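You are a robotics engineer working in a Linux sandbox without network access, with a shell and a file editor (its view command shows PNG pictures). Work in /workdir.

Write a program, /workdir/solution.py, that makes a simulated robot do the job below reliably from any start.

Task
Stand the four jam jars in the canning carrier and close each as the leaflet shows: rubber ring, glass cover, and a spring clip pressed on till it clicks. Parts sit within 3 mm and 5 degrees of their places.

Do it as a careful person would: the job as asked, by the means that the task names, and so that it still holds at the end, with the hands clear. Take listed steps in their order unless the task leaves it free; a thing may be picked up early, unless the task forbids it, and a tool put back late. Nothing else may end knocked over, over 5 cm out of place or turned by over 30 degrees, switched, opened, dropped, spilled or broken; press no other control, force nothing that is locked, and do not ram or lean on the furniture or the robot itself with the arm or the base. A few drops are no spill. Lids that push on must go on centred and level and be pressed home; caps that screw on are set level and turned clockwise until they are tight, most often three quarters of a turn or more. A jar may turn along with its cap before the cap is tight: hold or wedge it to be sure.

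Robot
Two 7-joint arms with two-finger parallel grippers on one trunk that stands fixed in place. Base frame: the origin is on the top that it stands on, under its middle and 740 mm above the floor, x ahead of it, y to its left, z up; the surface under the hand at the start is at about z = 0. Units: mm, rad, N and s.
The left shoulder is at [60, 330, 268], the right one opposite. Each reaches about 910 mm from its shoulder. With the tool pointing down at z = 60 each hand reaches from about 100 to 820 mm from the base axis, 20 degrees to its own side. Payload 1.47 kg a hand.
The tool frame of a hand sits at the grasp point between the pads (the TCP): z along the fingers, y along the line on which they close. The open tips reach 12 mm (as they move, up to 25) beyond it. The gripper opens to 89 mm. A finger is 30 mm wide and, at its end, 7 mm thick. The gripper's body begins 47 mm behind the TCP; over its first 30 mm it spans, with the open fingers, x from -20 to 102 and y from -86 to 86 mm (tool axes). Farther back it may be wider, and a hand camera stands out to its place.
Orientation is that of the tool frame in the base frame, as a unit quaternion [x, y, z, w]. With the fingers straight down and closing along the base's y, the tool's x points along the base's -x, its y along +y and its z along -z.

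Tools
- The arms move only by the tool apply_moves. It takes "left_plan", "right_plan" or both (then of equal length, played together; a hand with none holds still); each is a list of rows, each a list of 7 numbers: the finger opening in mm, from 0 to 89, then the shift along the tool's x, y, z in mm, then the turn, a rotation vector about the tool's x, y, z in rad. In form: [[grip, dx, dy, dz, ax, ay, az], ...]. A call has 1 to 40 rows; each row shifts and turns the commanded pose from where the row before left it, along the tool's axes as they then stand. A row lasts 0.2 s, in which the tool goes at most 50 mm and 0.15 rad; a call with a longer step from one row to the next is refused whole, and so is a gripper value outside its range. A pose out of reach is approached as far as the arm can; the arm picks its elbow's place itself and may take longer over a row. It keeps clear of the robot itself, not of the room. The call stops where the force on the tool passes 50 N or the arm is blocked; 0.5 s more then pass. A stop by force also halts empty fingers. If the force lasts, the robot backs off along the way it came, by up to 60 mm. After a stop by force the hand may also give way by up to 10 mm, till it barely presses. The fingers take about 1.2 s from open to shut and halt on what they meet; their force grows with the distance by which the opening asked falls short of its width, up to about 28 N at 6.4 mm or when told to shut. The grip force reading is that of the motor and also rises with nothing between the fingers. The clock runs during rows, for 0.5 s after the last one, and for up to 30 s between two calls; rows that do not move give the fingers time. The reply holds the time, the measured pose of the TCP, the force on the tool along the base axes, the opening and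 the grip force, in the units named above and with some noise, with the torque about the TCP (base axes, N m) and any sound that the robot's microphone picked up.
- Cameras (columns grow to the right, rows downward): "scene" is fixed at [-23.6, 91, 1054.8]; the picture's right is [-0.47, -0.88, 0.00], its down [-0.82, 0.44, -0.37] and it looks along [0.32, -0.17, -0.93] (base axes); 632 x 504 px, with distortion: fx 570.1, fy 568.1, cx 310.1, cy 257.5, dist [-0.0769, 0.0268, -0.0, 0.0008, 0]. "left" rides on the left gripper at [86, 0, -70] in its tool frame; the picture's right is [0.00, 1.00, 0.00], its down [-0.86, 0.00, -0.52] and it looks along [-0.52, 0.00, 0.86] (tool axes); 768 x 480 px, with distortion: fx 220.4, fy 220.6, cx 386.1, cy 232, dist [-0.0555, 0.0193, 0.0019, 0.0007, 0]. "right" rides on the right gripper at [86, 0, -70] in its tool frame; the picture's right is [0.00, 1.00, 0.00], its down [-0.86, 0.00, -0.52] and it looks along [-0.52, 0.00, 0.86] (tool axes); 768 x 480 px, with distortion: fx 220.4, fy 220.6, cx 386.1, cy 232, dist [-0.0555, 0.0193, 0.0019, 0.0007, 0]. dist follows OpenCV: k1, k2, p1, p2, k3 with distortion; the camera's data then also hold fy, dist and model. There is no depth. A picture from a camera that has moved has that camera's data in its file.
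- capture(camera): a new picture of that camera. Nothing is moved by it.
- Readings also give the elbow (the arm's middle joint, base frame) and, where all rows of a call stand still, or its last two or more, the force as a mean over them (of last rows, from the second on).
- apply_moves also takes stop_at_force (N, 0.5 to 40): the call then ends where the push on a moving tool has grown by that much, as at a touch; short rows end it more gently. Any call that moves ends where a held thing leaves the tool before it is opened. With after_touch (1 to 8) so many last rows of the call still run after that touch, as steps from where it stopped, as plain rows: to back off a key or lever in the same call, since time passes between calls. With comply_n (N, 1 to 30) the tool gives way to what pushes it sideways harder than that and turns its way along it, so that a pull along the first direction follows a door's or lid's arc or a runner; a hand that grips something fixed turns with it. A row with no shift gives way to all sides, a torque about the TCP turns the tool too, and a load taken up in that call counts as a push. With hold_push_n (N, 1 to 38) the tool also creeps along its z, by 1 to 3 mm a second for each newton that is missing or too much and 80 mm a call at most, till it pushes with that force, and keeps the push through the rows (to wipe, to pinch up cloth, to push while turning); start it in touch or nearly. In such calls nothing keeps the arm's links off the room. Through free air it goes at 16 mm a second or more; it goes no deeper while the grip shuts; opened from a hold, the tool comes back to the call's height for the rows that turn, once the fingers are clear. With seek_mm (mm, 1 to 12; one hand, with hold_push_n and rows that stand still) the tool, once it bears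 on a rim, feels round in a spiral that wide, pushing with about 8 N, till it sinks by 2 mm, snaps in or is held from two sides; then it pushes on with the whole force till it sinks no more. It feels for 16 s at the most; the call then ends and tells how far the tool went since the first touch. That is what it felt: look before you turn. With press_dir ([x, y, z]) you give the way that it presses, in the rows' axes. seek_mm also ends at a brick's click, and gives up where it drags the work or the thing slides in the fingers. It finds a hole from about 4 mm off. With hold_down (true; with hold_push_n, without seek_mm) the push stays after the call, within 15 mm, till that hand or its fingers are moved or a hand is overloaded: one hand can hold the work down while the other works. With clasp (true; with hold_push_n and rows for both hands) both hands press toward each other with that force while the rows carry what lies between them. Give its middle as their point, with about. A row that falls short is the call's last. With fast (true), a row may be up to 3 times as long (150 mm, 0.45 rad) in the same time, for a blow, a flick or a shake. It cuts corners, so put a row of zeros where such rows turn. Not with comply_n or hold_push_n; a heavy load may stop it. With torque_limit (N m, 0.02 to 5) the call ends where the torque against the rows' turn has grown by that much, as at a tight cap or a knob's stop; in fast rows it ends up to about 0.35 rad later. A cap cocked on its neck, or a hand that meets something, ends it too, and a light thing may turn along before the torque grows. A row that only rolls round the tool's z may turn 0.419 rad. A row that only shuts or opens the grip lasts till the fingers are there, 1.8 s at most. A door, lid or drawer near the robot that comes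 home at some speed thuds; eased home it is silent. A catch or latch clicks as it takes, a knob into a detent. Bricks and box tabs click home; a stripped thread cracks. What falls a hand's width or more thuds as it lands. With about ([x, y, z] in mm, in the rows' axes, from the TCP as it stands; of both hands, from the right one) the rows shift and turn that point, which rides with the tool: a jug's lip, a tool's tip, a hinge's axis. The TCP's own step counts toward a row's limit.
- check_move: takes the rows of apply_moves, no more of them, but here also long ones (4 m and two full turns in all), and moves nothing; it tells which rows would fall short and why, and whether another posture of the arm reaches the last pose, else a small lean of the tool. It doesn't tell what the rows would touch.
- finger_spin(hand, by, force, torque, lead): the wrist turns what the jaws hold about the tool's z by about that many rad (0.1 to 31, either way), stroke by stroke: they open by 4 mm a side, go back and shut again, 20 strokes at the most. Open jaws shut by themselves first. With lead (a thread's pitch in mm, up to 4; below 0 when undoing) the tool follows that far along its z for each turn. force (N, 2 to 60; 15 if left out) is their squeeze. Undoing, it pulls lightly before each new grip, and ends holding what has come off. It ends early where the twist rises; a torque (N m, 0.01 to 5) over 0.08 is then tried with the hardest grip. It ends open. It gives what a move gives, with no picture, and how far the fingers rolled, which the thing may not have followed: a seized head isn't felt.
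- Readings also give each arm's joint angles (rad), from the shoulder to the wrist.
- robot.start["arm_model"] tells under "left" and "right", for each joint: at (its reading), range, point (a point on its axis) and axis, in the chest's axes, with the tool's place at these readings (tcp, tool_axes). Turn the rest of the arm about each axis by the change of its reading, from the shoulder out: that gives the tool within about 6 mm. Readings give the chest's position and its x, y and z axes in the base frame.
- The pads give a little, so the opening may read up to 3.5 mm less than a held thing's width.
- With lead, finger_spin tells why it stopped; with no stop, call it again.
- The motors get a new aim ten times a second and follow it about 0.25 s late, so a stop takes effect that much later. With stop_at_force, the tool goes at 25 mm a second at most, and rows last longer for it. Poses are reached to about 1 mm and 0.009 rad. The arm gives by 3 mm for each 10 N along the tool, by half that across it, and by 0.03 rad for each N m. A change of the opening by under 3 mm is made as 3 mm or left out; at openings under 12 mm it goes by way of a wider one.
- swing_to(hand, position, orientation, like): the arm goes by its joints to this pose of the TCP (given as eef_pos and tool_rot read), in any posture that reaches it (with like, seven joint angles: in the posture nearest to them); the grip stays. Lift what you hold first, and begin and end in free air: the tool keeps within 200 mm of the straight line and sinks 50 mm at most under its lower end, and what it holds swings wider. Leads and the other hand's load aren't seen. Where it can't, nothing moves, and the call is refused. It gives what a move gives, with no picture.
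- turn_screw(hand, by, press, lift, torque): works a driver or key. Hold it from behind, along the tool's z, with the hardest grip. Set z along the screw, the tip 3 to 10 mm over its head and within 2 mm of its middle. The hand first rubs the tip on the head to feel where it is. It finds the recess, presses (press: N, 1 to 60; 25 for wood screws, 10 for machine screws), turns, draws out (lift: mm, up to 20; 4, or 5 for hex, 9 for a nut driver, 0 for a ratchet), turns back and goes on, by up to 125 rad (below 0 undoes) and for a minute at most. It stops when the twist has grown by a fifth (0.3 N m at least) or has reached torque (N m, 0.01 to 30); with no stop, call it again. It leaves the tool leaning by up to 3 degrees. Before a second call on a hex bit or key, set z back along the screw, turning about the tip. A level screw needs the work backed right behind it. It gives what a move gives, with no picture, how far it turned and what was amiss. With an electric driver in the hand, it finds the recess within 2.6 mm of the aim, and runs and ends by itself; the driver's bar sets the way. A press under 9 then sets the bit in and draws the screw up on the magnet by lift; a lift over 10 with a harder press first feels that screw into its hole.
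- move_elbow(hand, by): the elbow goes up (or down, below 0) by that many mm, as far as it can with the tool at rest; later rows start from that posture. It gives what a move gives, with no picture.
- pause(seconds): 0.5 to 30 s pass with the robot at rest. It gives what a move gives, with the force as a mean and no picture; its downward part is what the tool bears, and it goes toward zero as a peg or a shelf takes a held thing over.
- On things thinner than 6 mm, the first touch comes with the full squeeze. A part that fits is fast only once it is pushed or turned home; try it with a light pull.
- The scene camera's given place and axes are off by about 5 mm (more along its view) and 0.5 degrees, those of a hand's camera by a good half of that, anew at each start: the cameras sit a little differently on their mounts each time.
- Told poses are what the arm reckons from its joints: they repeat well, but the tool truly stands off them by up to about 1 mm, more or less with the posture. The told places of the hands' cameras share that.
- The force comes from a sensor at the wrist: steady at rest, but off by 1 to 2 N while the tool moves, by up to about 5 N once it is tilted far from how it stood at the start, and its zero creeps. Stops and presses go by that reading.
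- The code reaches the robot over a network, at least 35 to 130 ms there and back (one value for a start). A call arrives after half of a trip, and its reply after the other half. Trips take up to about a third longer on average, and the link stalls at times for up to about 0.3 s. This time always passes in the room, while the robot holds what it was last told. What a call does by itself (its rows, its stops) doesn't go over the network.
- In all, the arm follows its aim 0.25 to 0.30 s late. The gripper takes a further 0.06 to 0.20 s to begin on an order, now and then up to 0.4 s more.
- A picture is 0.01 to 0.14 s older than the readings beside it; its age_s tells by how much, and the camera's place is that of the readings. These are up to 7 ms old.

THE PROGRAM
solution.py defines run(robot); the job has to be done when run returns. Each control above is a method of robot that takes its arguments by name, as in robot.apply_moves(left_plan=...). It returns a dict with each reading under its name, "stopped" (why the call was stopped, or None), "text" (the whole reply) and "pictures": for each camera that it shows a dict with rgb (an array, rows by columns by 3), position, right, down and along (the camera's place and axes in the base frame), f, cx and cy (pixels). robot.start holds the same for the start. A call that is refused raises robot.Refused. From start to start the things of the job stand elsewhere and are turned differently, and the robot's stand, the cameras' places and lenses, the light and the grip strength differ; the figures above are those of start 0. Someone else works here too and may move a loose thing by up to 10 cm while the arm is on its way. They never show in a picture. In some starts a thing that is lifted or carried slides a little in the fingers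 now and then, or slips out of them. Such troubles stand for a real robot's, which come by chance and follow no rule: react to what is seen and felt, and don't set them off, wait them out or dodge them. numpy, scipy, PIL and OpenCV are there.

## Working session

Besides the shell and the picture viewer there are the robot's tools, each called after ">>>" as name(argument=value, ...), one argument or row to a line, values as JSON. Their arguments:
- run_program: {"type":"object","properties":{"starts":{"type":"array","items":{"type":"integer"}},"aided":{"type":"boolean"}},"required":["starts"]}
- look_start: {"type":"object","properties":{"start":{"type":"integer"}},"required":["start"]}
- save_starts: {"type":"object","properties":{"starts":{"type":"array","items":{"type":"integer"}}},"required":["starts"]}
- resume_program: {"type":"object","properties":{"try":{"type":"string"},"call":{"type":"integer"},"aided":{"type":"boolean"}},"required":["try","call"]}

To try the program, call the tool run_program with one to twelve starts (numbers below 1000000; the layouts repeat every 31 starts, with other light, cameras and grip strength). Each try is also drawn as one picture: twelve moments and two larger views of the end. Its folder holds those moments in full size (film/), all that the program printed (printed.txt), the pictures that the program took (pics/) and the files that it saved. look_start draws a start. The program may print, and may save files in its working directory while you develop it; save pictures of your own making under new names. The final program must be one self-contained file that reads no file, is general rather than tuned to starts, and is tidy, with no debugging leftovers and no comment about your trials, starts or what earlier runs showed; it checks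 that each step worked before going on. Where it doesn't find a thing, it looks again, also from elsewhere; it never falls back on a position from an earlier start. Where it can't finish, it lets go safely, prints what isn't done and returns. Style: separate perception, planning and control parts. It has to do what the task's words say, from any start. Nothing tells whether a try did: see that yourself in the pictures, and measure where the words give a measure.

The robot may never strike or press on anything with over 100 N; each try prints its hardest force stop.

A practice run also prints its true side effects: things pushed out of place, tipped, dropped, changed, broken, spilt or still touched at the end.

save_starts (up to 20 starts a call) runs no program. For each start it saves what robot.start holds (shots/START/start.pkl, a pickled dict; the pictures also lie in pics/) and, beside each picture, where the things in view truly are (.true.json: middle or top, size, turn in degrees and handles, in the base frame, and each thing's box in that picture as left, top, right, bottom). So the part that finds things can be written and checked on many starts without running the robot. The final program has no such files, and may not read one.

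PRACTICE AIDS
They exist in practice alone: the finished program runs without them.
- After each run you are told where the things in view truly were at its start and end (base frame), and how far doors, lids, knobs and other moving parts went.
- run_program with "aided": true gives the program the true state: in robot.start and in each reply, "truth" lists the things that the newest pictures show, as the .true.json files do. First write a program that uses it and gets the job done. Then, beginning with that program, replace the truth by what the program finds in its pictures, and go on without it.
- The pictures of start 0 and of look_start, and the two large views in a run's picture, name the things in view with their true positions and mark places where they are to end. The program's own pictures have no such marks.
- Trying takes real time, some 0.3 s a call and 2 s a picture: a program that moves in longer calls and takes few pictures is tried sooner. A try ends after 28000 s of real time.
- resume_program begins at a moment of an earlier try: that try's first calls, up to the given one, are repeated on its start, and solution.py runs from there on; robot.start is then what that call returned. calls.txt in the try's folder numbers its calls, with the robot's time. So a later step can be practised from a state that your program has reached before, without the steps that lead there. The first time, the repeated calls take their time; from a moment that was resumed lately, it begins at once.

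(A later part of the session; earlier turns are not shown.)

```bash
cd /workdir && cat src/e_planning.py
```

```text
# ======================================================================================
# Planning
# ======================================================================================

TRANSIT_MARGIN = 15


class World:
    """What is known to stand on the bench, and how far a ball is from it."""

    def __init__(self):
        self.room = None
        self.carrier = None
        self.rack = []
        self.loose = []
        self.stacks = [[] for _ in POCKETS]
        self.on_bench = []  # spots that are known to lie on the bench
        self.tab_turn = 90

    def missing(self, kind):
        """How many places in the carrier still lack a part of this kind."""
        return sum(len(stack) <= STEPS.index(kind) for stack in self.stacks)

    def step(self):
        """The kind of part whose turn it is, or None when all are in their places."""
        return next(filter(self.missing, STEPS), None)

    def unseen(self, kind):
        """How many parts of this kind are neither in the carrier nor known to lie on the bench."""
        return self.missing(kind) - sum(part.kind.name == kind.name for part in self.loose)

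    def remoteness(self, spots):
        """How far spots lie outside the part of the bench on which things have been seen."""
        sides = ConvexHull(self.on_bench).equations
        return np.maximum(0, (spots @ sides[:, :2].T + sides[:, 2]).max(-1))

    def after(self, step):
        """The world as it will be when the steps up to this one are done, without the loose parts."""
        later = copy.copy(self)
        later.loose, later.stacks = [], [[] for _ in POCKETS]
        for kind, stack in itertools.product(STEPS[:STEPS.index(step) + 1], later.stacks):
            stack.append(later.seat(stack, kind))
        return later

    def seat(self, stack, kind):
        """The place of a part: clips run from handle to handle, and all tabs point to one side of that."""
        pocket = self.carrier.pose @ shift(*POCKETS[[own is stack for own in self.stacks].index(True)])
        spot = (stack[-1].pose if stack else pocket)[:2, 3]
        if kind is not RING:  # a ring has to follow its jar; other parts do not let the play of those under them add up
            spot = (spot + pocket[:2, 3]) / 2
        return Thing(kind, shift(*spot, kind.seat) @ spin(heading(pocket) + self.tab_turn), stack=stack)

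    def open_places(self, kind):
        return [self.seat(stack, kind) for stack in self.stacks if len(stack) == STEPS.index(kind)]

    def work_for(self, kind):
        """The parts of this kind that are to be moved next, and the places that they may go to."""
        parts = [part for part in self.loose if part.kind.name == kind.name]
        for part in parts:
            if part.stack is not None:
                return [part], [self.seat(part.stack, kind)]
        seats = self.open_places(kind)
        # A ring whose tab points at the next jar goes on before that jar's own ring is in the fingers' way.
        inward = [seat for seat in seats if apart(seat.pose @ shift(-42), self.carrier.pose) < 60]
        return parts, inward if kind is RING and inward else seats

    def load(self):
        """Balls that wrap what stands in the carrier."""
        return np.vstack([NO_BALLS] + [placed_balls(part.pose, part.kind.bulk) for part in sum(self.stacks, [])])

    def move_carrier(self, pose):
        for part in sum(self.stacks, []):
            part.pose = pose @ inv(self.carrier.pose) @ part.pose
        self.carrier.pose = pose

    def things(self):
        return [self.carrier] * (self.carrier is not None) + self.rack + self.loose + sum(self.stacks, [])

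    def posts(self, without=()):
        posts = [np.zeros((0, 4))]
        for thing in self.things():
            if thing not in without:
                own = np.array(thing.kind.posts, float)
                placed = carry(thing.pose, own[:, [0, 1, 3]])
                posts.append(np.c_[placed[:, :2], own[:, 2], placed[:, 2]])
        return np.vstack(posts)

    def gaps(self, balls, without=()):
        """For each set of balls, its least distance from the things and the room."""
        gaps = np.full(balls.shape[:2], np.inf) if self.room is None else self.room.gaps(balls) - 5
        low = balls[..., 2] - balls[..., 3] < 150
        posts, near = self.posts(without), balls[low]
        if len(posts) and len(near):
            beside = np.hypot(near[:, :1] - posts[:, 0], near[:, 1:2] - posts[:, 1]) - posts[:, 2]
            above = near[:, 2:3] - posts[:, 3]
            distance = np.where((beside > 0) & (above > 0), np.hypot(beside, above), np.maximum(beside, above))
            gaps[low] = np.minimum(gaps[low], distance.min(1) - near[:, 3])
        return gaps.min(1)


def load_balls(kind, hold):
    """The balls of a held part, if any, in the tool's frame."""
    return NO_BALLS if kind is None else placed_balls(inv(hold), kind.bulk)


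@dataclass
class Visit:
    """The hand stops over a thing or a place and goes straight down to it."""
    target: Thing
    pose: np.ndarray  # the part's pose, turned as the hand needs it
    hover: np.ndarray
    posture: np.ndarray
    cost: float


@dataclass
class Move:
    hand: str
    grip: Grip
    pick: Visit
    place: Visit
    cost: float


def cheapest(options):
    return min((option for option in options if option is not None), key=lambda option: option.cost, default=None)


def shortest_path(nodes, is_free):
    """The numbers of the nodes on the shortest way from the first to the second, or None."""
    queue, done = [(0.0, 0.0, [0])], set()
    while queue:
        _, length, path = heapq.heappop(queue)
        if path[-1] in done or (len(path) > 1 and not is_free(*path[-2:])):
            continue
        if path[-1] == 1:
            return path
        done.add(path[-1])
        lengths = length + 0.3 + np.linalg.norm(nodes - nodes[path[-1]], axis=1)
        for node in set(range(len(nodes))) - done:
            estimate = lengths[node] + np.linalg.norm(nodes[node] - nodes[1])
            heapq.heappush(queue, (estimate, lengths[node], path + [node]))
    return None


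class Planner:
    """Chooses hands, grips and ways. One arm works at a time while the other is parked."""

    def __init__(self, start, world):
        self.world = world
        self.chains = {hand: Chain(start, hand) for hand in HANDS}
        self.keep_out = np.vstack([chain.keep_out() for chain in self.chains.values()])
        self.shunned = []
        self.working = None
        self.parking, self.resting = {}, {}
        for hand, chain in self.chains.items():
            # Turned inward, a parked arm takes its shoulder's motor out of the other hand's way.
            inward = -55 * np.sign(chain.shoulder[1])
            pose = shift(*chain.shoulder[:2], 590) @ spin(inward) @ shift(220) @ spin(-inward) @ DOWNWARD
            self.parking[hand] = pose, chain.solve(pose[None])[0][0]
            self.rest(hand, np.array(start[f"{hand}_joint angles"]))
            world.on_bench.append(chain.shoulder[:2])
        world.room = Fence(np.vstack(list(self.resting.values())))

    def rest(self, hand, posture):
        """Notes how an arm stands while the other one works."""
        chain = self.chains[hand]
        tool, points, axes = chain.forward(posture[None])
        self.resting[hand] = np.vstack([chain.link_balls(points, axes)[0], chain.column_balls(),
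                                        placed_balls(tool[0], hand_balls(80))])

    def robot_balls(self, hand, posture, tool, opening):
        """The balls of the whole robot while this hand works."""
        chain = self.chains[hand]
        return np.vstack([chain.link_balls(*chain.forward(posture[None])[1:])[0], chain.column_balls(),
                          placed_balls(tool, hand_balls(opening)), self.resting[other(hand)], POLE])

    def leeway(self, hand, postures, opening):
        """For each posture, how much nearer to the columns the arm, which reckons with a slim hand, would go."""
        chain = self.chains[hand]
        tool, points, axes = chain.forward(postures)
        return np.minimum(ball_gaps(placed_balls(tool, hand_balls(opening) * [1, 1, 1, 0.6]), self.keep_out),
                          ball_gaps(chain.link_balls(points, axes)[:, 7:], chain.column_balls()) - 17)

    def gaps(self, hand, postures, opening, load=NO_BALLS, without=(), on_bench=False):
        """For each posture, the least distance of arm, hand and load from anything else."""
        chain, balls = self.chains[hand], np.vstack([hand_balls(opening), load])
        tool, points, axes = chain.forward(postures)
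        own, links = placed_balls(tool, balls), chain.link_balls(points, axes)
        body = np.concatenate([own, links], 1)
        over_bench = own[..., 2] - own[..., 3] + np.where(on_bench & (balls[:, 3] < 10), TRANSIT_MARGIN, 0)
        return np.min([self.world.gaps(body, without), over_bench.min(1), self.leeway(hand, postures, opening),
                       ball_gaps(body, np.vstack([POLE, self.resting[other(hand)]])) - 5,
                       ball_gaps(own, chain.column_balls()), ball_gaps(own, links[:, :4])], 0)

    def shun(self, hand, pose):
        """Rules out a pose that has not worked out, and those near it."""
        self.shunned.append((hand, pose))

    def effort(self, hand, poses, postures, gaps, opening):
        effort = (np.abs(postures) @ [0, 0, 1.5, 0, 0.5, 0, 0.3] + 4 * np.maximum(0, 1 - postures[:, 3])
                  + 3 * np.maximum(0, np.abs(postures[:, 6]) - 2.6)
                  + np.maximum(0, 25 - gaps) / 8 + np.maximum(0, 4 - gaps)
                  + np.maximum(0, 28 - self.leeway(hand, postures, opening)) / 3)
        for pose in (pose for shunning, pose in self.shunned if shunning == hand):
            unlike = np.abs(poses - pose)
            effort[(unlike[:, :3, :3].max((1, 2)) < 0.2) & (unlike[:, :3, 3].max(1) < 25)] = np.inf
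        return effort

    def viewpoint(self, hand, poses, opening):
        """One of the poses that the hand can go to, the earlier the better, and its posture; or None."""
        postures, good = self.chains[hand].solve(poses)
        gaps = self.gaps(hand, postures, opening)
        effort = np.where(good & (gaps > TRANSIT_MARGIN), self.effort(hand, poses, postures, gaps, opening), np.inf)
        best = (effort + np.arange(len(poses))).argmin()
        return (poses[best], postures[best]) if np.isfinite(effort[best]) else None

    def vantages(self, hand, spot, height, turn):
        """Poses for a look at a spot from near by; the turn counts from the way that the arm points."""
        shoulder = self.chains[hand].shoulder[:2]
        distance, bearing = np.linalg.norm(spot - shoulder), np.degrees(np.arctan2(*(spot - shoulder)[::-1]))
        return np.array([shift(*shoulder, height) @ spin(bearing) @ shift(out) @ spin(turn + more)
                         @ shift(-45) @ DOWNWARD for more in (0, -0.3 * turn) for out in
                         np.clip(distance, 330, 640) - np.sign(distance - 400) * np.array([0, 50, 100, 150])])

    def hand_for(self, spot):
        """The hand that can best have a look at a spot."""
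        return min(HANDS, key=lambda hand: abs(np.linalg.norm(spot - self.chains[hand].shoulder[:2]) - 430)
                   + 100 * (hand != self.working))

    def is_free(self, part):
        """Whether a loose part could really stand where one seems to be."""
        ball = np.array([[[*part.middle, part.pose[2, 3] + 8, 1]]])
        body = np.vstack([POLE] + [chain.column_balls() for chain in self.chains.values()])
        reach = min(np.linalg.norm(part.middle - chain.shoulder[:2]) for chain in self.chains.values())
        return reach < 860 and self.world.gaps(ball)[0] > 3 and ball_gaps(ball, body)[0] > 20

    def visits(self, hand, targets, grip, hold):
        """For each target, the best way for this hand to get there with this grip, or None."""
        visits = [None] * len(targets)
        for index, target in enumerate(targets):
            kind, chain = target.kind, self.chains[hand]
            poses = np.array([target.pose @ spin(turn) for turn in kind.turns])
            contacts = poses @ hold
            hovers = shift(z=kind.hover) @ contacts
            wrists = contacts[:, :3, 3] - WRIST_BEHIND * contacts[:, :3, 2]
            near = ((np.linalg.norm(wrists - chain.shoulder, axis=1) < 730)
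                    & (carry(contacts, grip.corners)[..., 2].min(1) > -0.5))
            if not near.any():
                continue
            low, good = chain.solve(contacts)
            good &= near
            if not good.any():
                continue
            poses, hovers, low = poses[good], hovers[good], low[good]
            high, good = chain.solve(hovers, low)
            without = [target] + [part for part in self.world.things() if part.stack is not None
                                  and apart(part.pose, target.pose) < 20]
            stages = [(low, grip.width), (low, grip.opening), ((low + high) / 2, grip.opening)]
            if kind is RING and target.stack is not None and target not in self.world.loose:
                leaning, reached = chain.solve(poses @ dipped(0, 0) @ hold, low)
                good &= reached
                stages.append((leaning, grip.width))
            low_gaps = np.min([self.gaps(hand, *stage, without=without, on_bench=True) for stage in stages], 0)
            high_gaps = self.gaps(hand, high, grip.opening, load_balls(kind, hold), without)
            good &= (low_gaps > -grip.overlap) & (high_gaps > 3) & (np.abs(high - low).max(1) < 1.2)
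            effort = self.effort(hand, hovers, high, np.minimum(low_gaps, high_gaps), grip.opening)
            effort[~good] = np.inf
            best = effort.argmin()
            if np.isfinite(effort[best]):
                visits[index] = Visit(target, poses[best], hovers[best], high[best], effort[best] + target.cost)
        return visits

    def moves(self, things, places, righting=False):
        """For each thing, the best move that takes it to one of the places, or None."""
        best = [None] * len(things)
        if not things or not places:
            return best
        for grip in (RIGHTING_GRIPS if righting else GRIPS)[things[0].kind]:
            for hand in HANDS if grip.final or places[0].stack is None else ():
                wanted = [index for index, move in enumerate(best) if move is None or move.cost > grip.cost + 2]
                picks = self.visits(hand, [things[index] for index in wanted], grip, grip.hold)
                if not any(picks):
                    continue
                place = cheapest(self.visits(hand, places, grip, grip.let_go @ grip.hold))
                for index, pick in zip(wanted, picks):
                    if pick and place:
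                        cost = grip.cost + pick.cost + place.cost + (hand != self.working)
                        best[index] = cheapest([best[index], Move(hand, grip, pick, place, cost)])
        return best

    def free_spots(self, count=12):
        """Bare places on the bench, spread over the part that the arms reach best."""
        spots = np.array([(x, y) for x in range(160, 680, 15) for y in range(-660, 661, 15)], float)
        balls = np.c_[spots, np.zeros((len(spots), 2))][:, None]
        room = np.minimum(self.world.gaps(balls), 100 - 3 * self.world.remoteness(spots))
        reach = [np.abs(np.hypot(*(spots - chain.shoulder[:2]).T) - 450) for chain in self.chains.values()]
        merit = np.where(room > 55, room - 0.25 * np.min(reach, 0) - 0.05 * np.max(reach, 0), -np.inf)
        chosen = []
        while len(chosen) < count and np.isfinite(merit.max()):
            chosen.append(spots[merit.argmax()])
            merit[np.hypot(*(spots - chosen[-1]).T) < 90] = -np.inf
        return chosen

    def bench_places(self, kind):
        turns = (0,) if kind.turns == ANY_TURN else range(0, 360 // len(kind.turns), 30)
        return [Thing(kind, shift(*spot) @ spin(turn)) for spot in self.free_spots() for turn in turns]

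    def stopovers(self, kind, places, righting=False):
        """Places on the bench from which a part could be taken on to one of the given places."""
        stops = self.bench_places(kind)
        onward = self.moves(stops, places, righting)
        return [replace(stop, cost=move.cost) for stop, move in zip(stops, onward) if move]

    def way_back(self, move):
        """Where to put down the part of a move that cannot be finished: where it was, if that was on the bench."""
        part = move.pick.target
        places = [] if part.stack is None else self.bench_places(part.kind)
        return cheapest(self.visits(move.hand, places, move.grip, move.grip.hold)) or replace(move.pick, pose=part.pose)

    def next_move(self, things, places):
        """The next move that brings one of the things to one of the places, or nearer to it."""
        def those(kind):
            return [thing for thing in things if thing.kind is kind]

        kind, righting = places[0].kind, False
        move = cheapest(self.moves(those(kind), places))
        while things and not move:
            places = self.stopovers(kind, places, righting)
            move = (cheapest(self.moves(those(kind), places))
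                    or cheapest(self.moves(those(RIGHTED_FROM.get(kind)), places, righting=True)))
            things = [thing for thing in things if thing.kind is not kind]
            kind, righting = RIGHTED_FROM.get(kind), True
        return move

    def early_move(self):
        """A move that takes a part out into the open before the filled carrier stands in the hands' way; or None."""
        for step, part in itertools.product(STEPS[1:], self.world.loose):
            if part.kind.name == step.name:
                later = copy.copy(self)
                later.world = self.world.after(step)
                if not any(later.visits(hand, [part], grip, grip.hold)[0]
                           for grip in GRIPS[part.kind] for hand in HANDS):
                    move = cheapest(self.moves([part], self.bench_places(part.kind)))
                    if move:
                        return move
        return None

    def pinches(self, part):
        """The grips on a part that lies any way round in which the fingers touch nothing else, the best first."""
        ways, costs = map(np.array, zip(*[
            (pitch(turn) @ roll(lean) @ spin(twist) @ shift(across, 0, depth),
             abs(across) / 6 + (10 - depth) / 2 + (abs(lean) + abs(twist)) / 6)
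            for turn, across, depth in itertools.product(range(0, 360, 15), (0, -10, 10), (6, 10))
            for lean, twist in itertools.product((0, -9, 9), repeat=2)]))
        found = []
        for width, frame in ((width, frame) for width, frames in PINCHES[part.kind].items() for frame in frames):
            opening, holds = max(width + 10, 16), frame @ ways @ shift(z=-tip_reach(width))
            x, y, z = np.moveaxis(carry(inv(holds), WIRES[part.kind]), -1, 0)
            back = tip_reach(width) + 2 - z
            in_the_way = ((np.abs(x) < FINGER_HALF_WIDTH + 2) & (back > 0)
                          & (np.abs(y) > width / 2 + 4) & (np.abs(y) < opening / 2 + 9 + 0.4 * back))
            options = np.flatnonzero(((part.pose @ holds)[:, 2, 2] < -0.5) & ~in_the_way.any(1))
            room = np.full(len(options), np.inf)
            for retreat in (0, 36, 12, 24):
                balls = placed_balls(part.pose @ holds[options] @ shift(z=-retreat), hand_balls(opening))
                room = np.min([room, self.world.gaps(balls, [part]) + 2, (balls[..., 2] - balls[..., 3]).min(1)], 0)
                options, room = options[room > 0], room[room > 0]
            lean = 1 + (part.pose @ holds[options])[:, 2, 2]
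            totals = costs[options] + np.maximum(0, 8 - room) + 6 * lean + 2 * (width < 6)
            found += [Grip(holds[option] @ spin(side), width, opening, cost, overlap=3)
                      for side in (0, 180) for option, cost in zip(options, totals)]
        return sorted(found, key=lambda grip: grip.cost)

    def rescue(self, part):
        """A move that takes a part that lies any way round to the open bench, to be let go at a slant; or None."""
        lifted = replace(part, kind=replace(part.kind, turns=(0,), hover=max(50, 140 - part.pose[2, 3])))
        places, flat = self.bench_places(part.kind), 0 if part.kind is CLIP else 2  # the axis that is to end upright
        slants = [shift(z=55) @ DOWNWARD @ tip(angle) for tip in (roll, pitch) for angle in (-35, 0, 35)]
        for grip in self.pinches(part)[:150]:
            slants.sort(key=lambda tool: -abs((tool @ inv(grip.hold))[2, flat]))
            for hand in sorted(HANDS, key=lambda hand: hand != self.working):
                pick = self.visits(hand, [lifted], grip, grip.hold)[0]
                for slant in slants if pick else ():
                    place = cheapest(self.visits(hand, places, grip, slant))
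                    if place:
                        return Move(hand, grip, pick, place, grip.cost)
        return None

    def choose_tab_turn(self):
        """Either side of the carrier will do for the tabs; takes the one that the hands reach best."""
        def effort(turn):
            self.world.tab_turn = turn
            seats = [self.world.seat(stack, RING) for stack in self.world.stacks]
            moves = [cheapest(self.moves(rings, [seat])) for seat in seats]
            visits = [cheapest(self.visits(hand, [seat], grip, grip.hold)[0]
                               for hand in HANDS for grip in GRIPS[RING] if grip.final)
                      for seat in seats]
            return sum(move.cost if move else 25 + visit.cost if visit else 200 for move, visit in zip(moves, visits))

        rings = [thing for thing in self.world.loose if thing.kind is RING]
        self.world.tab_turn = min((90, 270), key=effort)

    def vias(self, hand, start, goal, upright):
        """Two lots of postures that a way may lead through: over its ends, and scattered along it."""
        chain = self.chains[hand]
        ends = chain.forward(np.array([start, goal]))[0]
        outward = ends[:, :2, 3] - chain.shoulder[:2]
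        inward = outward * (380 / np.linalg.norm(outward, axis=1, keepdims=True) - 1)
        over = [(shift(*(share * way), rise) @ pose, posture) for pose, posture, way in zip(ends, (start, goal), inward)
                for share in (0, 0.5, 1) for rise in (0, 35, 80, 150, 250) if share or rise]
        yield chain.solve(*map(np.array, zip(*over)))
        seeds, dice = np.linspace(start, goal, 60), np.random.default_rng(0)
        poses = chain.forward(seeds)[0]
        poses[:, :2, 3] += dice.normal(0, 70, (len(seeds), 2))
        poses[:, 2, 3] = ends[:, 2, 3].min() + dice.uniform(0, 220, len(seeds))
        if upright is not None:
            levelling = Rotation.from_rotvec(np.cross(poses[:, :3, :3] @ upright, (0, 0, 1)))
            poses[:, :3, :3] = levelling.as_matrix() @ poses[:, :3, :3]
        yield chain.solve(poses, seeds)

    def route(self, hand, start, goal, opening, kind=None, hold=None):
        """Postures from the start to the goal between which the arm can swing freely, or None. A jar stays upright."""
        chain, nodes = self.chains[hand], np.array([start, goal])
        gaps = functools.partial(self.gaps, hand, opening=opening, load=load_balls(kind, hold))
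        upright = hold[2, :3] if kind is JAR else None
        ends, end_gaps = chain.forward(nodes)[0], gaps(nodes)

        @functools.cache
        def is_free(first, second):
            a, b = nodes[first], nodes[second]
            postures = np.linspace(a, b, int(np.max(np.abs(b - a) / [.04, .04, .05, .05, .06, .06, .15])) + 3)
            tool = chain.forward(postures)[0]
            from_ends = np.linalg.norm(tool[:, None, :3, 3] - ends[:, :3, 3], axis=2)
            needed = np.minimum(TRANSIT_MARGIN, (end_gaps - 1 + 0.1 * from_ends).min(1))
            return ((upright is None or (tool[:, 2, :3] @ upright > 0.93).all())
                    and all((gaps(postures[part]) >= needed[part]).all() for part in (slice(2, None, 6), slice(None))))

        for postures, good in self.vias(hand, start, goal, upright):
            nodes = np.vstack([nodes, postures[good & (gaps(postures) > TRANSIT_MARGIN)]])
            path = shortest_path(nodes * [1, 1, 1, 1, 0.5, 0.5, 0.3], is_free)
            if path:
                return nodes[path]
        return None

    def can_carry(self, move):
        """Whether there is a way from the one end of a move to the other; if not, both are shunned."""
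        pick, place, grip = move.pick, move.place, move.grip
        if self.route(move.hand, pick.posture, place.posture, grip.width, pick.target.kind, grip.hold) is not None:
            return True
        self.shun(move.hand, pick.hover)
        self.shun(move.hand, place.hover)
        return False
```

```bash
cd /workdir && cat src/f_control.py; cat dev/plain.py dev/pp.py dev/ends.py
```

```text
# ======================================================================================
# Control
# ======================================================================================

# Along the tool's x and y. Looking down at a slant, the camera tends to see a place a little too far along x.
NUDGES = [(x - 0.5, y) for x, y in ((0, 0), (-1.2, 0), (1.4, 0), (-0.5, 1.2), (-0.5, -1.2), (0.7, 1.2), (0.7, -1.2),
                                    (-2.6, 0), (2.8, 0))]
SIDEWAYS_GIVE = 0.15  # of the arm, in mm for each N
TOUCH = 0.8  # the least force that the arm at rest feels for sure, in N


class Trouble(Exception):
    """A step did not go as planned; it may be tried again after a fresh look."""


class Replan(Trouble):
    """A move cannot be made as planned, but nothing on the bench has gone astray."""


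class Arm:
    """The motions and readings of one arm."""

    def __init__(self, robot, hand, planner):
        self.robot, self.hand, self.planner, self.chain = robot, hand, planner, planner.chains[hand]
        self.reading = robot.start
        self.aim, self.opening = self.pose, min(self.width, 88.0)  # what arm and fingers were last told
        self.station = self.pose  # where the last swing was to go
        self.kind = self.hold = self.span = None  # what the hand holds, how, and how wide that is
        self.nudges = {}  # for each kind of part, the nudge that took the last one home
        self.clicked = False  # whether a click has been heard since the part was taken
        self.camera = HandCamera(robot.start["pictures"][hand], self.pose)

    def _read(self, name):
        return np.array(self.reading[f"{self.hand}_{name}"], float)

    @property
    def pose(self):
        return rigid(self._read("eef_pos"), Rotation.from_quat(self._read("tool_rot")))

    @property
    def posture(self):
        return self._read("joint angles")

    @property
    def width(self):
        return float(self._read("grip_width"))

    @property
    def force(self):
        return self._read("contact_force")

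    def _take(self, reading):
        """Takes in the reply to a move, and tells whether the move was stopped."""
        self.reading, stop = reading, reading["stopped"] or ""
        self.clicked |= any(sound in str(reading.get("heard")) for sound in ("snap", "click"))
        if stop:
            self.aim = self.pose
        if self.kind and ("left the tool" in stop or self.width < self.span - 6.5):
            name, self.kind, self.hold = self.kind.name, None, None
            raise Trouble(f"a {name} slipped out of the fingers")
        return bool(stop)

    def _play(self, rows, **options):
        return any(self._take(self.robot.apply_moves(**{f"{self.hand}_plan": rows[first:first + 40]}, **options))
                   for first in range(0, len(rows), 40))

    def glide(self, goal, step=25.0, touch=None):
        """Goes straight to the goal, or until the push grows by touch; tells whether it was stopped."""
        way = inv(self.aim) @ goal
        turn = Rotation.from_matrix(way[:3, :3]).as_rotvec()
        count = int(max(np.linalg.norm(way[:3, 3]) / step, np.linalg.norm(turn) / 0.1)) + 1
        rows = [[self.opening, *Rotation.from_rotvec(-turn * row / count).apply(way[:3, 3] / count).tolist(),
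                 *(turn / count).tolist()] for row in range(count)]
        self.aim = goal
        return self._play(rows, **({"stop_at_force": touch} if touch else {}))

    def feel_down(self, goal):
        """Goes down to the goal; tells whether it met something, as it has if it stops twice at the same height."""
        last = np.inf
        while self.glide(goal, 5, touch=4):
            if self.pose[2, 3] > last - 1:
                return True
            last = self.pose[2, 3]
        return False

    def descend(self, goal):
        """Goes down to a goal that should be in free air."""
        if self.feel_down(goal) and self.pose[2, 3] > goal[2, 3] + 2.5:
            raise Trouble("the hand met something on its way down")
        if np.linalg.norm(self.pose[:3, 3] - goal[:3, 3]) > 4.5:
            self.aim = self.pose
            self.planner.shun(self.hand, self.station)
            raise Replan("the arm fell short of its goal")

    def set_down(self, goal, beyond=0, firmly=2.5):
        """Lowers a part bit by bit until it stands, or a little past the goal; gives how far over the goal it is.

        Where the part meets a slope, the hand gives way to the side.
        """
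        rest, height, aside = self.force, self.aim[2, 3] - goal[2, 3], np.zeros(2)
        while self.pose[2, 3] > goal[2, 3] - beyond and height > -beyond - 4:
            *sideways, load = self.force - rest
            on_slope = np.hypot(*sideways) > max(TOUCH, load / 2)
            if load > firmly + 3 * on_slope:
                break
            aside += 2 * SIDEWAYS_GIVE * on_slope * np.array(sideways)
            height -= 1.5 if load < TOUCH else 0.3 if on_slope else 0.7
            if self.glide(shift(*aside, height) @ goal):
                raise Trouble("the hand met something on its way down")
        return self.pose[2, 3] - goal[2, 3]

    def put_down_here(self):
        """As a last resort, lowers what is held on to whatever lies under it."""
        with contextlib.suppress(Trouble):
            if self.kind:
                self.feel_down(shift(z=-self.aim[2, 3]) @ self.aim)

    def feel_home(self, goal):
        """Puts the held part on its place, and tries a little to each side until it is home; tells whether it is."""
        kind = self.kind
        for x, y in sorted(NUDGES, key=lambda nudge: nudge != self.nudges.get(kind)):
            nudged = beside(goal, x, y)
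            self.glide(shift(z=kind.rim + 3) @ nudged)
            if kind is RING:
                home = self.hook_on(nudged @ inv(self.hold))
            else:
                home = self.set_down(nudged, beyond=3) < kind.home and (kind is not CLIP or self.press())
            if home:
                self.nudges[kind] = x, y
                return True
            self.glide(shift(z=kind.rim + 3) @ nudged)
        return False

    def hook_on(self, seat):
        """Dips a ring's far side behind the jar's neck and draws it back till it touches there, which centres it.

        Then lowers its tab, and tells whether the ring has come down all round.
        """
        def give_way(ring):
            nonlocal seat
            self.glide(seat @ ring @ self.hold)
            push = self.force - rest
            if np.hypot(*push[:2]) > TOUCH:
                seat = shift(*1.5 * SIDEWAYS_GIVE * push[:2]) @ seat
            return push @ seat[:3, :3]

        self.glide(seat @ dipped(3.5, RING.rim + 2) @ self.hold)
        self.settle()
        rest = self.force
        height = 2 + self.set_down(seat @ dipped(3.5, 1) @ self.hold, firmly=TOUCH)
        for lead in np.arange(3.5, -2, -0.75):
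            if give_way(dipped(lead, height))[0] > TOUCH:
                break
        return (all(give_way(dipped(lead, height, dip))[2] < 2 * TOUCH for dip in range(12, -1, -2))
                and self.set_down(seat @ shift(lead) @ self.hold) < RING.home)

    def press(self):
        """Pushes straight down, bit by bit, as hard as it may; then eases off, and tells whether a click was heard."""
        start, spot, rest = self.aim, self.pose[:2, 3], self.force - (0, 0, 2.5)
        depth, push, aside = 0, np.zeros(3), np.zeros(2)
        while not self.clicked and depth < 36 and push[2] < 46:
            step = 2 if push[2] < 40 else 0.7
            aside *= (depth + 2 + step) / (depth + 2)
            depth += step
            if self.glide(shift(*aside, -depth) @ start):
                break
            # Under load the arm bends away sideways, the more the harder it pushes; the aim makes up for that.
            push = self.force - rest
            aside += 0.8 * (spot - self.pose[:2, 3] + SIDEWAYS_GIVE * push[:2])
        self.glide(shift(z=self.pose[2, 3] - start[2, 3]) @ start, step=3)
        self.settle()
        return self.clicked

    def rise(self, height):
        self.glide(shift(z=height) @ self.aim, step=15)

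    def settle(self):
        self._play([[self.opening, 0, 0, 0, 0, 0, 0]] * 2)

    def fingers(self, opening):
        self.opening = float(opening)
        self.settle()

    def grasp(self, kind, grip, hold):
        """Shuts the fingers; tells whether they hold something as wide as the part."""
        self.fingers(max(0, grip.width - 12))
        if abs(self.width - grip.width) < 3.5:
            self.kind, self.hold, self.span, self.clicked = kind, hold, self.width, False
        return self.kind is not None

    def release(self, opening, rise):
        self.kind = self.hold = None
        self.fingers(opening)
        self.rise(rise)

    def _swing(self, pose, posture, splits=2):
        """One swing; one that the arm turns down is tried in halves."""
        try:
            reading = self.robot.swing_to(hand=self.hand, position=pose[:3, 3].tolist(), like=posture.tolist(),
                                          orientation=Rotation.from_matrix(pose[:3, :3]).as_quat().tolist())
        except self.robot.Refused as refusal:
            if not splits:
                raise Replan(f"the arm refused a swing ({refusal})") from refusal
            halfway = (self.posture + posture) / 2
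            self._swing(self.chain.forward(halfway[None])[0][0], halfway, splits - 1)
            self._swing(pose, posture, splits - 1)
        else:
            self.aim = pose
            if self._take(reading):
                raise Trouble("the arm was stopped in a swing")

    def travel(self, pose, posture):
        """Swings to a pose along a free way."""
        self.station = pose
        route = self.planner.route(self.hand, self.posture, posture, self.width, self.kind, self.hold)
        try:
            if route is None:
                raise Replan("there is no free way for the arm")
            stations = np.vstack([np.linspace(a, b, int(np.abs(b - a)[:4].max() / 1.1) + 2)[1:]
                                  for a, b in zip(route, route[1:])])
            for tool, station in zip([*self.chain.forward(stations)[0][:-1], pose], stations):
                self._swing(tool, station)
        except Trouble:
            self.planner.shun(self.hand, pose)
            raise
        self.settle()

    def look_from(self, poses):
        """The view from one of the poses, or None if the hand can get to none of them."""
        viewpoint = self.planner.viewpoint(self.hand, poses, self.width)
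        if viewpoint is None:
            return None
        try:
            self.travel(*viewpoint)
        except Trouble:
            return None
        return self.look()

    def look_around(self, spot, height, turns):
        """Views of a spot from near by."""
        views = (self.look_from(self.planner.vantages(self.hand, spot, height, turn)) for turn in turns)
        return [view for view in views if view]

    def look(self):
        picture = self.robot.capture(camera=self.hand)["pictures"][self.hand]
        return View(picture, self.camera, self.planner.robot_balls(self.hand, self.posture, self.pose, self.width))

"plain.py RUN [from to]: where the hand was at each picture of a run without hooks"
import sys,glob,json,os,numpy as np
F=sorted(glob.glob(f'/workdir/runs/{sys.argv[1]}/pics/*_[lr]*.json'),key=lambda f:int(os.path.basename(f).split('_')[0]))
a,b=(map(int,sys.argv[2:4]) if len(sys.argv)>2 else (0,1e9)); out=[]
for f in F:
    n=int(os.path.basename(f).split('_')[0])
    if a<=n<=b and 'true' not in f:
        p=json.load(open(f)); y=np.array(p['right']); d=np.array(p['down']); al=np.array(p['along'])
        x=-0.86*d-0.52*al; z=-0.52*d+0.86*al; t=np.array(p['position'])-86*x/np.linalg.norm(x)+70*z/np.linalg.norm(z)
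        out.append('%d%s(%d,%d,%d)'%(n,os.path.basename(f).split('_')[1][0],*t))
print(' '.join(out))
"pp.py RUN x,y,z half n n n...: crops of the pictures round a point"
import sys,glob,json,os
sys.path.insert(0,'/workdir/dev')
from vw import *
c=np.array(eval(sys.argv[2]),float); half=int(sys.argv[3]); ims=[]
for n in sys.argv[4:]:
    f=glob.glob(f'/workdir/runs/{sys.argv[1]}/pics/{int(n):03d}_*.png')[0]
    p=json.load(open(f[:-3]+'json')); p['rgb']=cv2.imread(f)[...,::-1]; C=Cam(p)
    im=zoom(cv2.getRectSubPix(C.im,(2*half,2*half),tuple(map(float,C.proj(c)))),200/half); cv2.putText(im,n,(4,20),0,0.7,(0,255,255),2); ims.append(im)
grid(ims,4,'a.png')
"ends.py RUNNO start:x,y,yaw ... : the last close views of the carrier, seen from above, handles left and right"
import sys,glob,json,os
sys.path.insert(0,'/workdir/dev')
from vw import *
ims=[]
for a in sys.argv[2:]:
    n,c=a.split(':'); x,y,yaw=map(float,c.split(','))
    F=sorted(glob.glob(f'/workdir/runs/{sys.argv[1]}_start{n}/pics/*_[lr]*.png'),key=lambda f:int(os.path.basename(f).split('_')[0]))[-4:]
    for f in (F[1],F[3]):
        p=json.load(open(f[:-3]+'json')); p['rgb']=cv2.imread(f)[...,::-1]
        im=Cam(p).ortho((x,y),88,100,0.5,yaw); cv2.putText(im,n,(4,20),0,0.7,(0,255,255),2); ims.append(im)
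grid(ims,4,'a.png')
```

```bash
cd /workdir && python3 dev/plain.py 034_start209 | fold -w 4000 | head -c 9000; echo; cat runs/034_start209/printed.txt; ls runs/034_start209; head -30 runs/034_start209/calls.txt
```

```text
0l(401,490,295) 0r(387,48,338) 9l(379,90,330) 12l(379,289,330) 16l(379,290,330) 19l(339,300,330) 23l(409,190,331) 26l(359,60,330) 34r(379,-90,329) 38r(379,-290,329) 41r(379,-290,329) 45r(339,-300,329) 48r(410,-190,329) 52r(360,-60,329) 56r(211,155,160) 60r(157,113,160) 63r(125,174,159) 72l(197,18,160) 76l(207,87,160) 80l(272,64,160) 85l(313,329,170) 88l(313,328,104) 90l(313,328,64) 93l(313,328,170) 97l(211,115,175) 99l(211,115,103) 125l(210,115,172) 129l(403,351,169) 132l(403,351,103) 134l(403,351,65) 137l(403,352,169) 142l(125,112,175) 144l(124,114,102) 167l(125,113,173) 172l(509,415,170) 175l(508,416,106) 177l(509,416,64) 180l(509,416,170) 183l(208,201,175) 186l(207,203,104) 210l(207,202,174) 216l(294,495,170) 218l(290,495,109) 220l(292,496,65) 223l(292,495,170) 228l(122,200,175) 230l(122,200,104) 252l(122,199,174) 257l(251,-56,94) 259l(251,-54,51) 261l(251,-54,38) 264l(251,-54,93) 267l(166,114,152) 270l(166,112,116) 301l(167,113,150) 310r(247,-144,93) 312r(246,-142,50) 314r(245,-143,37) 317r(246,-143,93) 320r(161,198,150) 322r(163,197,114) 352r(165,197,149) 356r(160,176,189) 360r(70,135,189) 366r(164,200,96) 370r(164,200,150) 373r(161,197,150) 375r(161,197,115) 408r(163,197,149) 411r(161,175,189) 415r(71,135,189) 422r(165,200,99) 430r(379,-90,329) 433r(379,-290,330) 437r(379,-290,329) 440r(339,-300,329) 443r(409,-190,330) 446r(360,-60,329) 452l(379,90,330) 455l(379,290,330) 459l(380,289,330) 462l(339,300,331) 465l(410,190,330) 468l(359,60,331) 474r(203,131,189) 477r(121,149,189) 480r(71,135,189) 484r(110,100,189) 487r(160,174,189) 491r(162,196,189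) 494r(195,157,189) 497r(243,173,189) 500r(166,112,190) 503r(196,71,189) 507r(245,85,189) 512r(164,197,98) 520r(378,-90,329) 523r(379,-289,329) 526r(379,-290,329) 529r(340,-300,329) 532r(409,-190,329) 535r(360,-60,329) 541l(379,90,330) 544l(379,290,331) 548l(380,290,330) 551l(339,300,331) 554l(409,190,330) 557l(359,60,331) 563r(203,130,189) 566r(121,148,189) 569r(71,134,189) 572r(109,100,189) 575r(160,175,189) 580r(162,196,190) 583r(195,157,189) 586r(243,174,189) 589r(166,113,189) 592r(197,72,190) 595r(246,86,189) 602l(50,-72,134) 606l(89,-39,134) 610l(133,-66,134) 617l(104,199,112) 624l(379,90,330) 627l(379,290,330) 630l(379,290,330) 633l(339,300,331) 636l(409,190,331) 639l(359,60,330) 646r(379,-90,329) 649r(379,-290,329) 652r(379,-289,330) 655r(340,-300,329) 658r(409,-190,329) 661r(359,-60,329) 667l(187,40,190) 670l(259,83,190) 673l(232,64,190) 676l(181,72,190) 680l(156,28,190) 683l(325,156,190) 686l(275,143,190) 689l(269,92,190) 692l(275,97,190) 695l(224,97,190) 698l(207,49,191) 706r(203,187,174) 709r(111,154,174) 712r(151,134,174) 715r(62,94,174) 718r(205,75,174) 721r(124,95,174) 724r(256,129,174) 727r(177,155,174) 732r(219,-120,219) 735r(329,-30,220) 738r(519,-60,219) 741r(599,-200,219) 744r(519,-330,219) 747r(429,-560,219) 750r(259,-620,219) 753r(260,-620,219) 761l(219,120,221) 764l(329,30,220) 767l(519,60,220) 771l(598,200,220) 774l(519,330,220) 777l(429,560,220) 780l(259,620,220) 783l(259,620,220) 791r(332,-145,93) 793r(331,-146,49) 795r(332,-146,37) 799r(332,-146,92) 802r(163,197,150) 804r(164,197,115) 974r(332,-145,93) 983r(331,-146,91) 987r(378,-90,329) 990r(379,-290,329) 993r(379,-290,329) 996r(339,-300,329) 999r(409,-190,329) 1003r(360,-60,329) 1009l(379,90,330) 1012l(379,290,330) 1015l(379,290,330) 1018l(339,300,331) 1021l(409,190,330) 1024l(359,60,331) 1030r(203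,131,189) 1033r(121,149,189) 1040l(49,-72,134) 1045l(89,-40,134) 1049l(133,-66,134) 1056r(202,186,174) 1059r(110,154,175) 1062r(151,133,174) 1065r(61,92,175) 1068r(205,74,174) 1071r(123,95,174) 1074r(255,129,174) 1077r(175,155,174) 1082r(219,-120,219) 1085r(329,-30,219) 1088r(519,-60,219) 1091r(599,-200,219) 1094r(519,-329,219) 1097r(430,-559,219) 1100r(259,-620,219) 1103r(259,-620,219) 1111l(220,120,220) 1114l(329,30,220) 1117l(518,60,221) 1120l(599,200,220) 1123l(519,330,220) 1126l(429,560,221) 1129l(259,620,221) 1132l(259,620,220) 1141r(332,-147,93) 1143r(332,-147,50) 1145r(331,-146,37) 1148r(331,-146,93) 1
151r(163,196,150) 1153r(163,198,115) 1204r(165,198,151) 1207r(160,176,189) 1211r(71,136,190) 1215r(329,-55,91) 1218r(330,-55,48) 1220r(330,-55,36) 1223r(330,-56,91) 1226r(253,201,149) 1228r(251,202,113) 1256r(253,202,148) 1260r(379,-90,329) 1263r(379,-290,329) 1266r(379,-290,329) 1269r(339,-300,329) 1272r(410,-190,330) 1275r(359,-60,329) 1281l(379,90,330) 1284l(379,289,330) 1287l(380,290,330) 1290l(340,300,330) 1293l(409,190,330) 1296l(360,60,330) 1300l(49,-73,134) 1304l(89,-41,134) 1307l(133,-66,134) 1314r(202,187,174) 1317r(110,154,174) 1320r(152,133,174) 1323r(62,92,174) 1326r(205,75,174) 1329r(124,95,174) 1332r(256,129,174) 1335r(177,156,175) 1339r(219,-120,219) 1342r(330,-30,220) 1346r(519,-60,219) 1349r(599,-200,219) 1352r(520,-330,219) 1355r(429,-560,219) 1358r(259,-620,219) 1361r(259,-620,219) 1369l(219,120,221) 1372l(330,30,221) 1375l(519,60,220) 1378l(599,200,220) 1381l(519,330,220) 1384l(430,559,221) 1387l(259,620,220) 1390l(260,620,220) 1395l(379,90,330) 1398l(379,290,330) 1401l(379,290,330) 1405l(339,299,330) 1408l(409,190,330) 1411l(360,60,331) 1417r(379,-90,329) 1420r(379,-290,329) 1423r(379,-290,329) 1426r(339,-300,329) 1429r(409,-190,329) 1432r(359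,-60,329) 1438l(48,-72,135) 1441l(88,-39,134) 1445l(133,-65,134) 1452r(202,187,174) 1455r(109,154,174) 1458r(151,133,174) 1461r(62,93,174) 1464r(205,75,174) 1468r(124,96,174) 1471r(256,130,174) 1474r(176,156,175) 1478r(219,-120,219) 1481r(329,-30,220) 1484r(519,-61,219) 1487r(599,-200,219) 1490r(518,-330,219) 1493r(429,-560,220) 1496r(259,-620,219) 1499r(259,-620,219) 1507l(220,120,220) 1510l(329,30,221) 1513l(519,60,220) 1516l(599,200,220) 1519l(519,330,220) 1523l(429,560,220) 1526l(259,620,220) 1529l(259,620,220) 1534l(379,90,331) 1537l(379,290,330) 1540l(380,290,330) 1543l(340,299,330) 1546l(409,190,331) 1549l(359,60,330) 1555r(379,-90,329) 1558r(379,-290,329) 1561r(379,-290,329) 1564r(339,-300,330) 1567r(410,-190,329) 1570r(360,-60,329) 1576l(49,-72,134) 1580l(89,-40,134) 1584l(132,-66,134) 1592r(202,187,174) 1595r(110,154,174) 1598r(151,133,174) 1601r(62,92,174) 1604r(205,75,174) 1607r(123,96,174) 1610r(256,129,174) 1613r(176,156,174) 1617r(220,-120,219) 1620r(329,-30,219) 1623r(519,-60,219) 1626r(599,-200,219) 1629r(519,-330,219) 1632r(429,-560,220) 1635r(259,-620,219) 1638r(259,-620,219) 1646l(220,120,220) 1649l(329,30,220) 1653l(519,60,220) 1656l(599,200,220) 1659l(519,330,220) 1662l(429,560,221) 1665l(259,620,220) 1668l(259,620,220)

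Not done, because no ring was found that can be brought to its place. Not in place: 1 of the rings, 4 of the covers, 4 of the clips.
calls.txt
film
film.png
pics
printed.txt
solution.py
1 4.5 s swing_to
2 5.5 s apply_moves
3 6.5 s apply_moves
4 10.3 s swing_to
5 14.1 s swing_to
6 15.1 s apply_moves
7 15.2 s capture
8 16.8 s swing_to
9 17.8 s apply_moves
10 17.9 s capture
11 19.9 s swing_to
12 21.0 s apply_moves
13 21.0 s capture
14 23.0 s swing_to
15 24.0 s apply_moves
16 24.1 s capture
17 26.3 s swing_to
18 27.3 s apply_moves
19 27.4 s capture
20 29.0 s swing_to
21 30.0 s apply_moves
22 30.0 s capture
23 32.0 s swing_to
24 33.0 s apply_moves
25 34.0 s apply_moves
26 38.9 s swing_to
27 40.0 s apply_moves
28 40.0 s capture
29 42.3 s swing_to
30 44.1 s apply_moves
```

```bash
cd /workdir && python3 dev/ends.py 034 207:271,-4,-18 208:165,-156,169 210:223,49,93 211:269,-35,-5 212:253,141,147 213:190,-19,86 214:331,41,-179 215:210,52,-9 216:239,-79,-95 217:243,-74,-159
```

```text
(no output)
```

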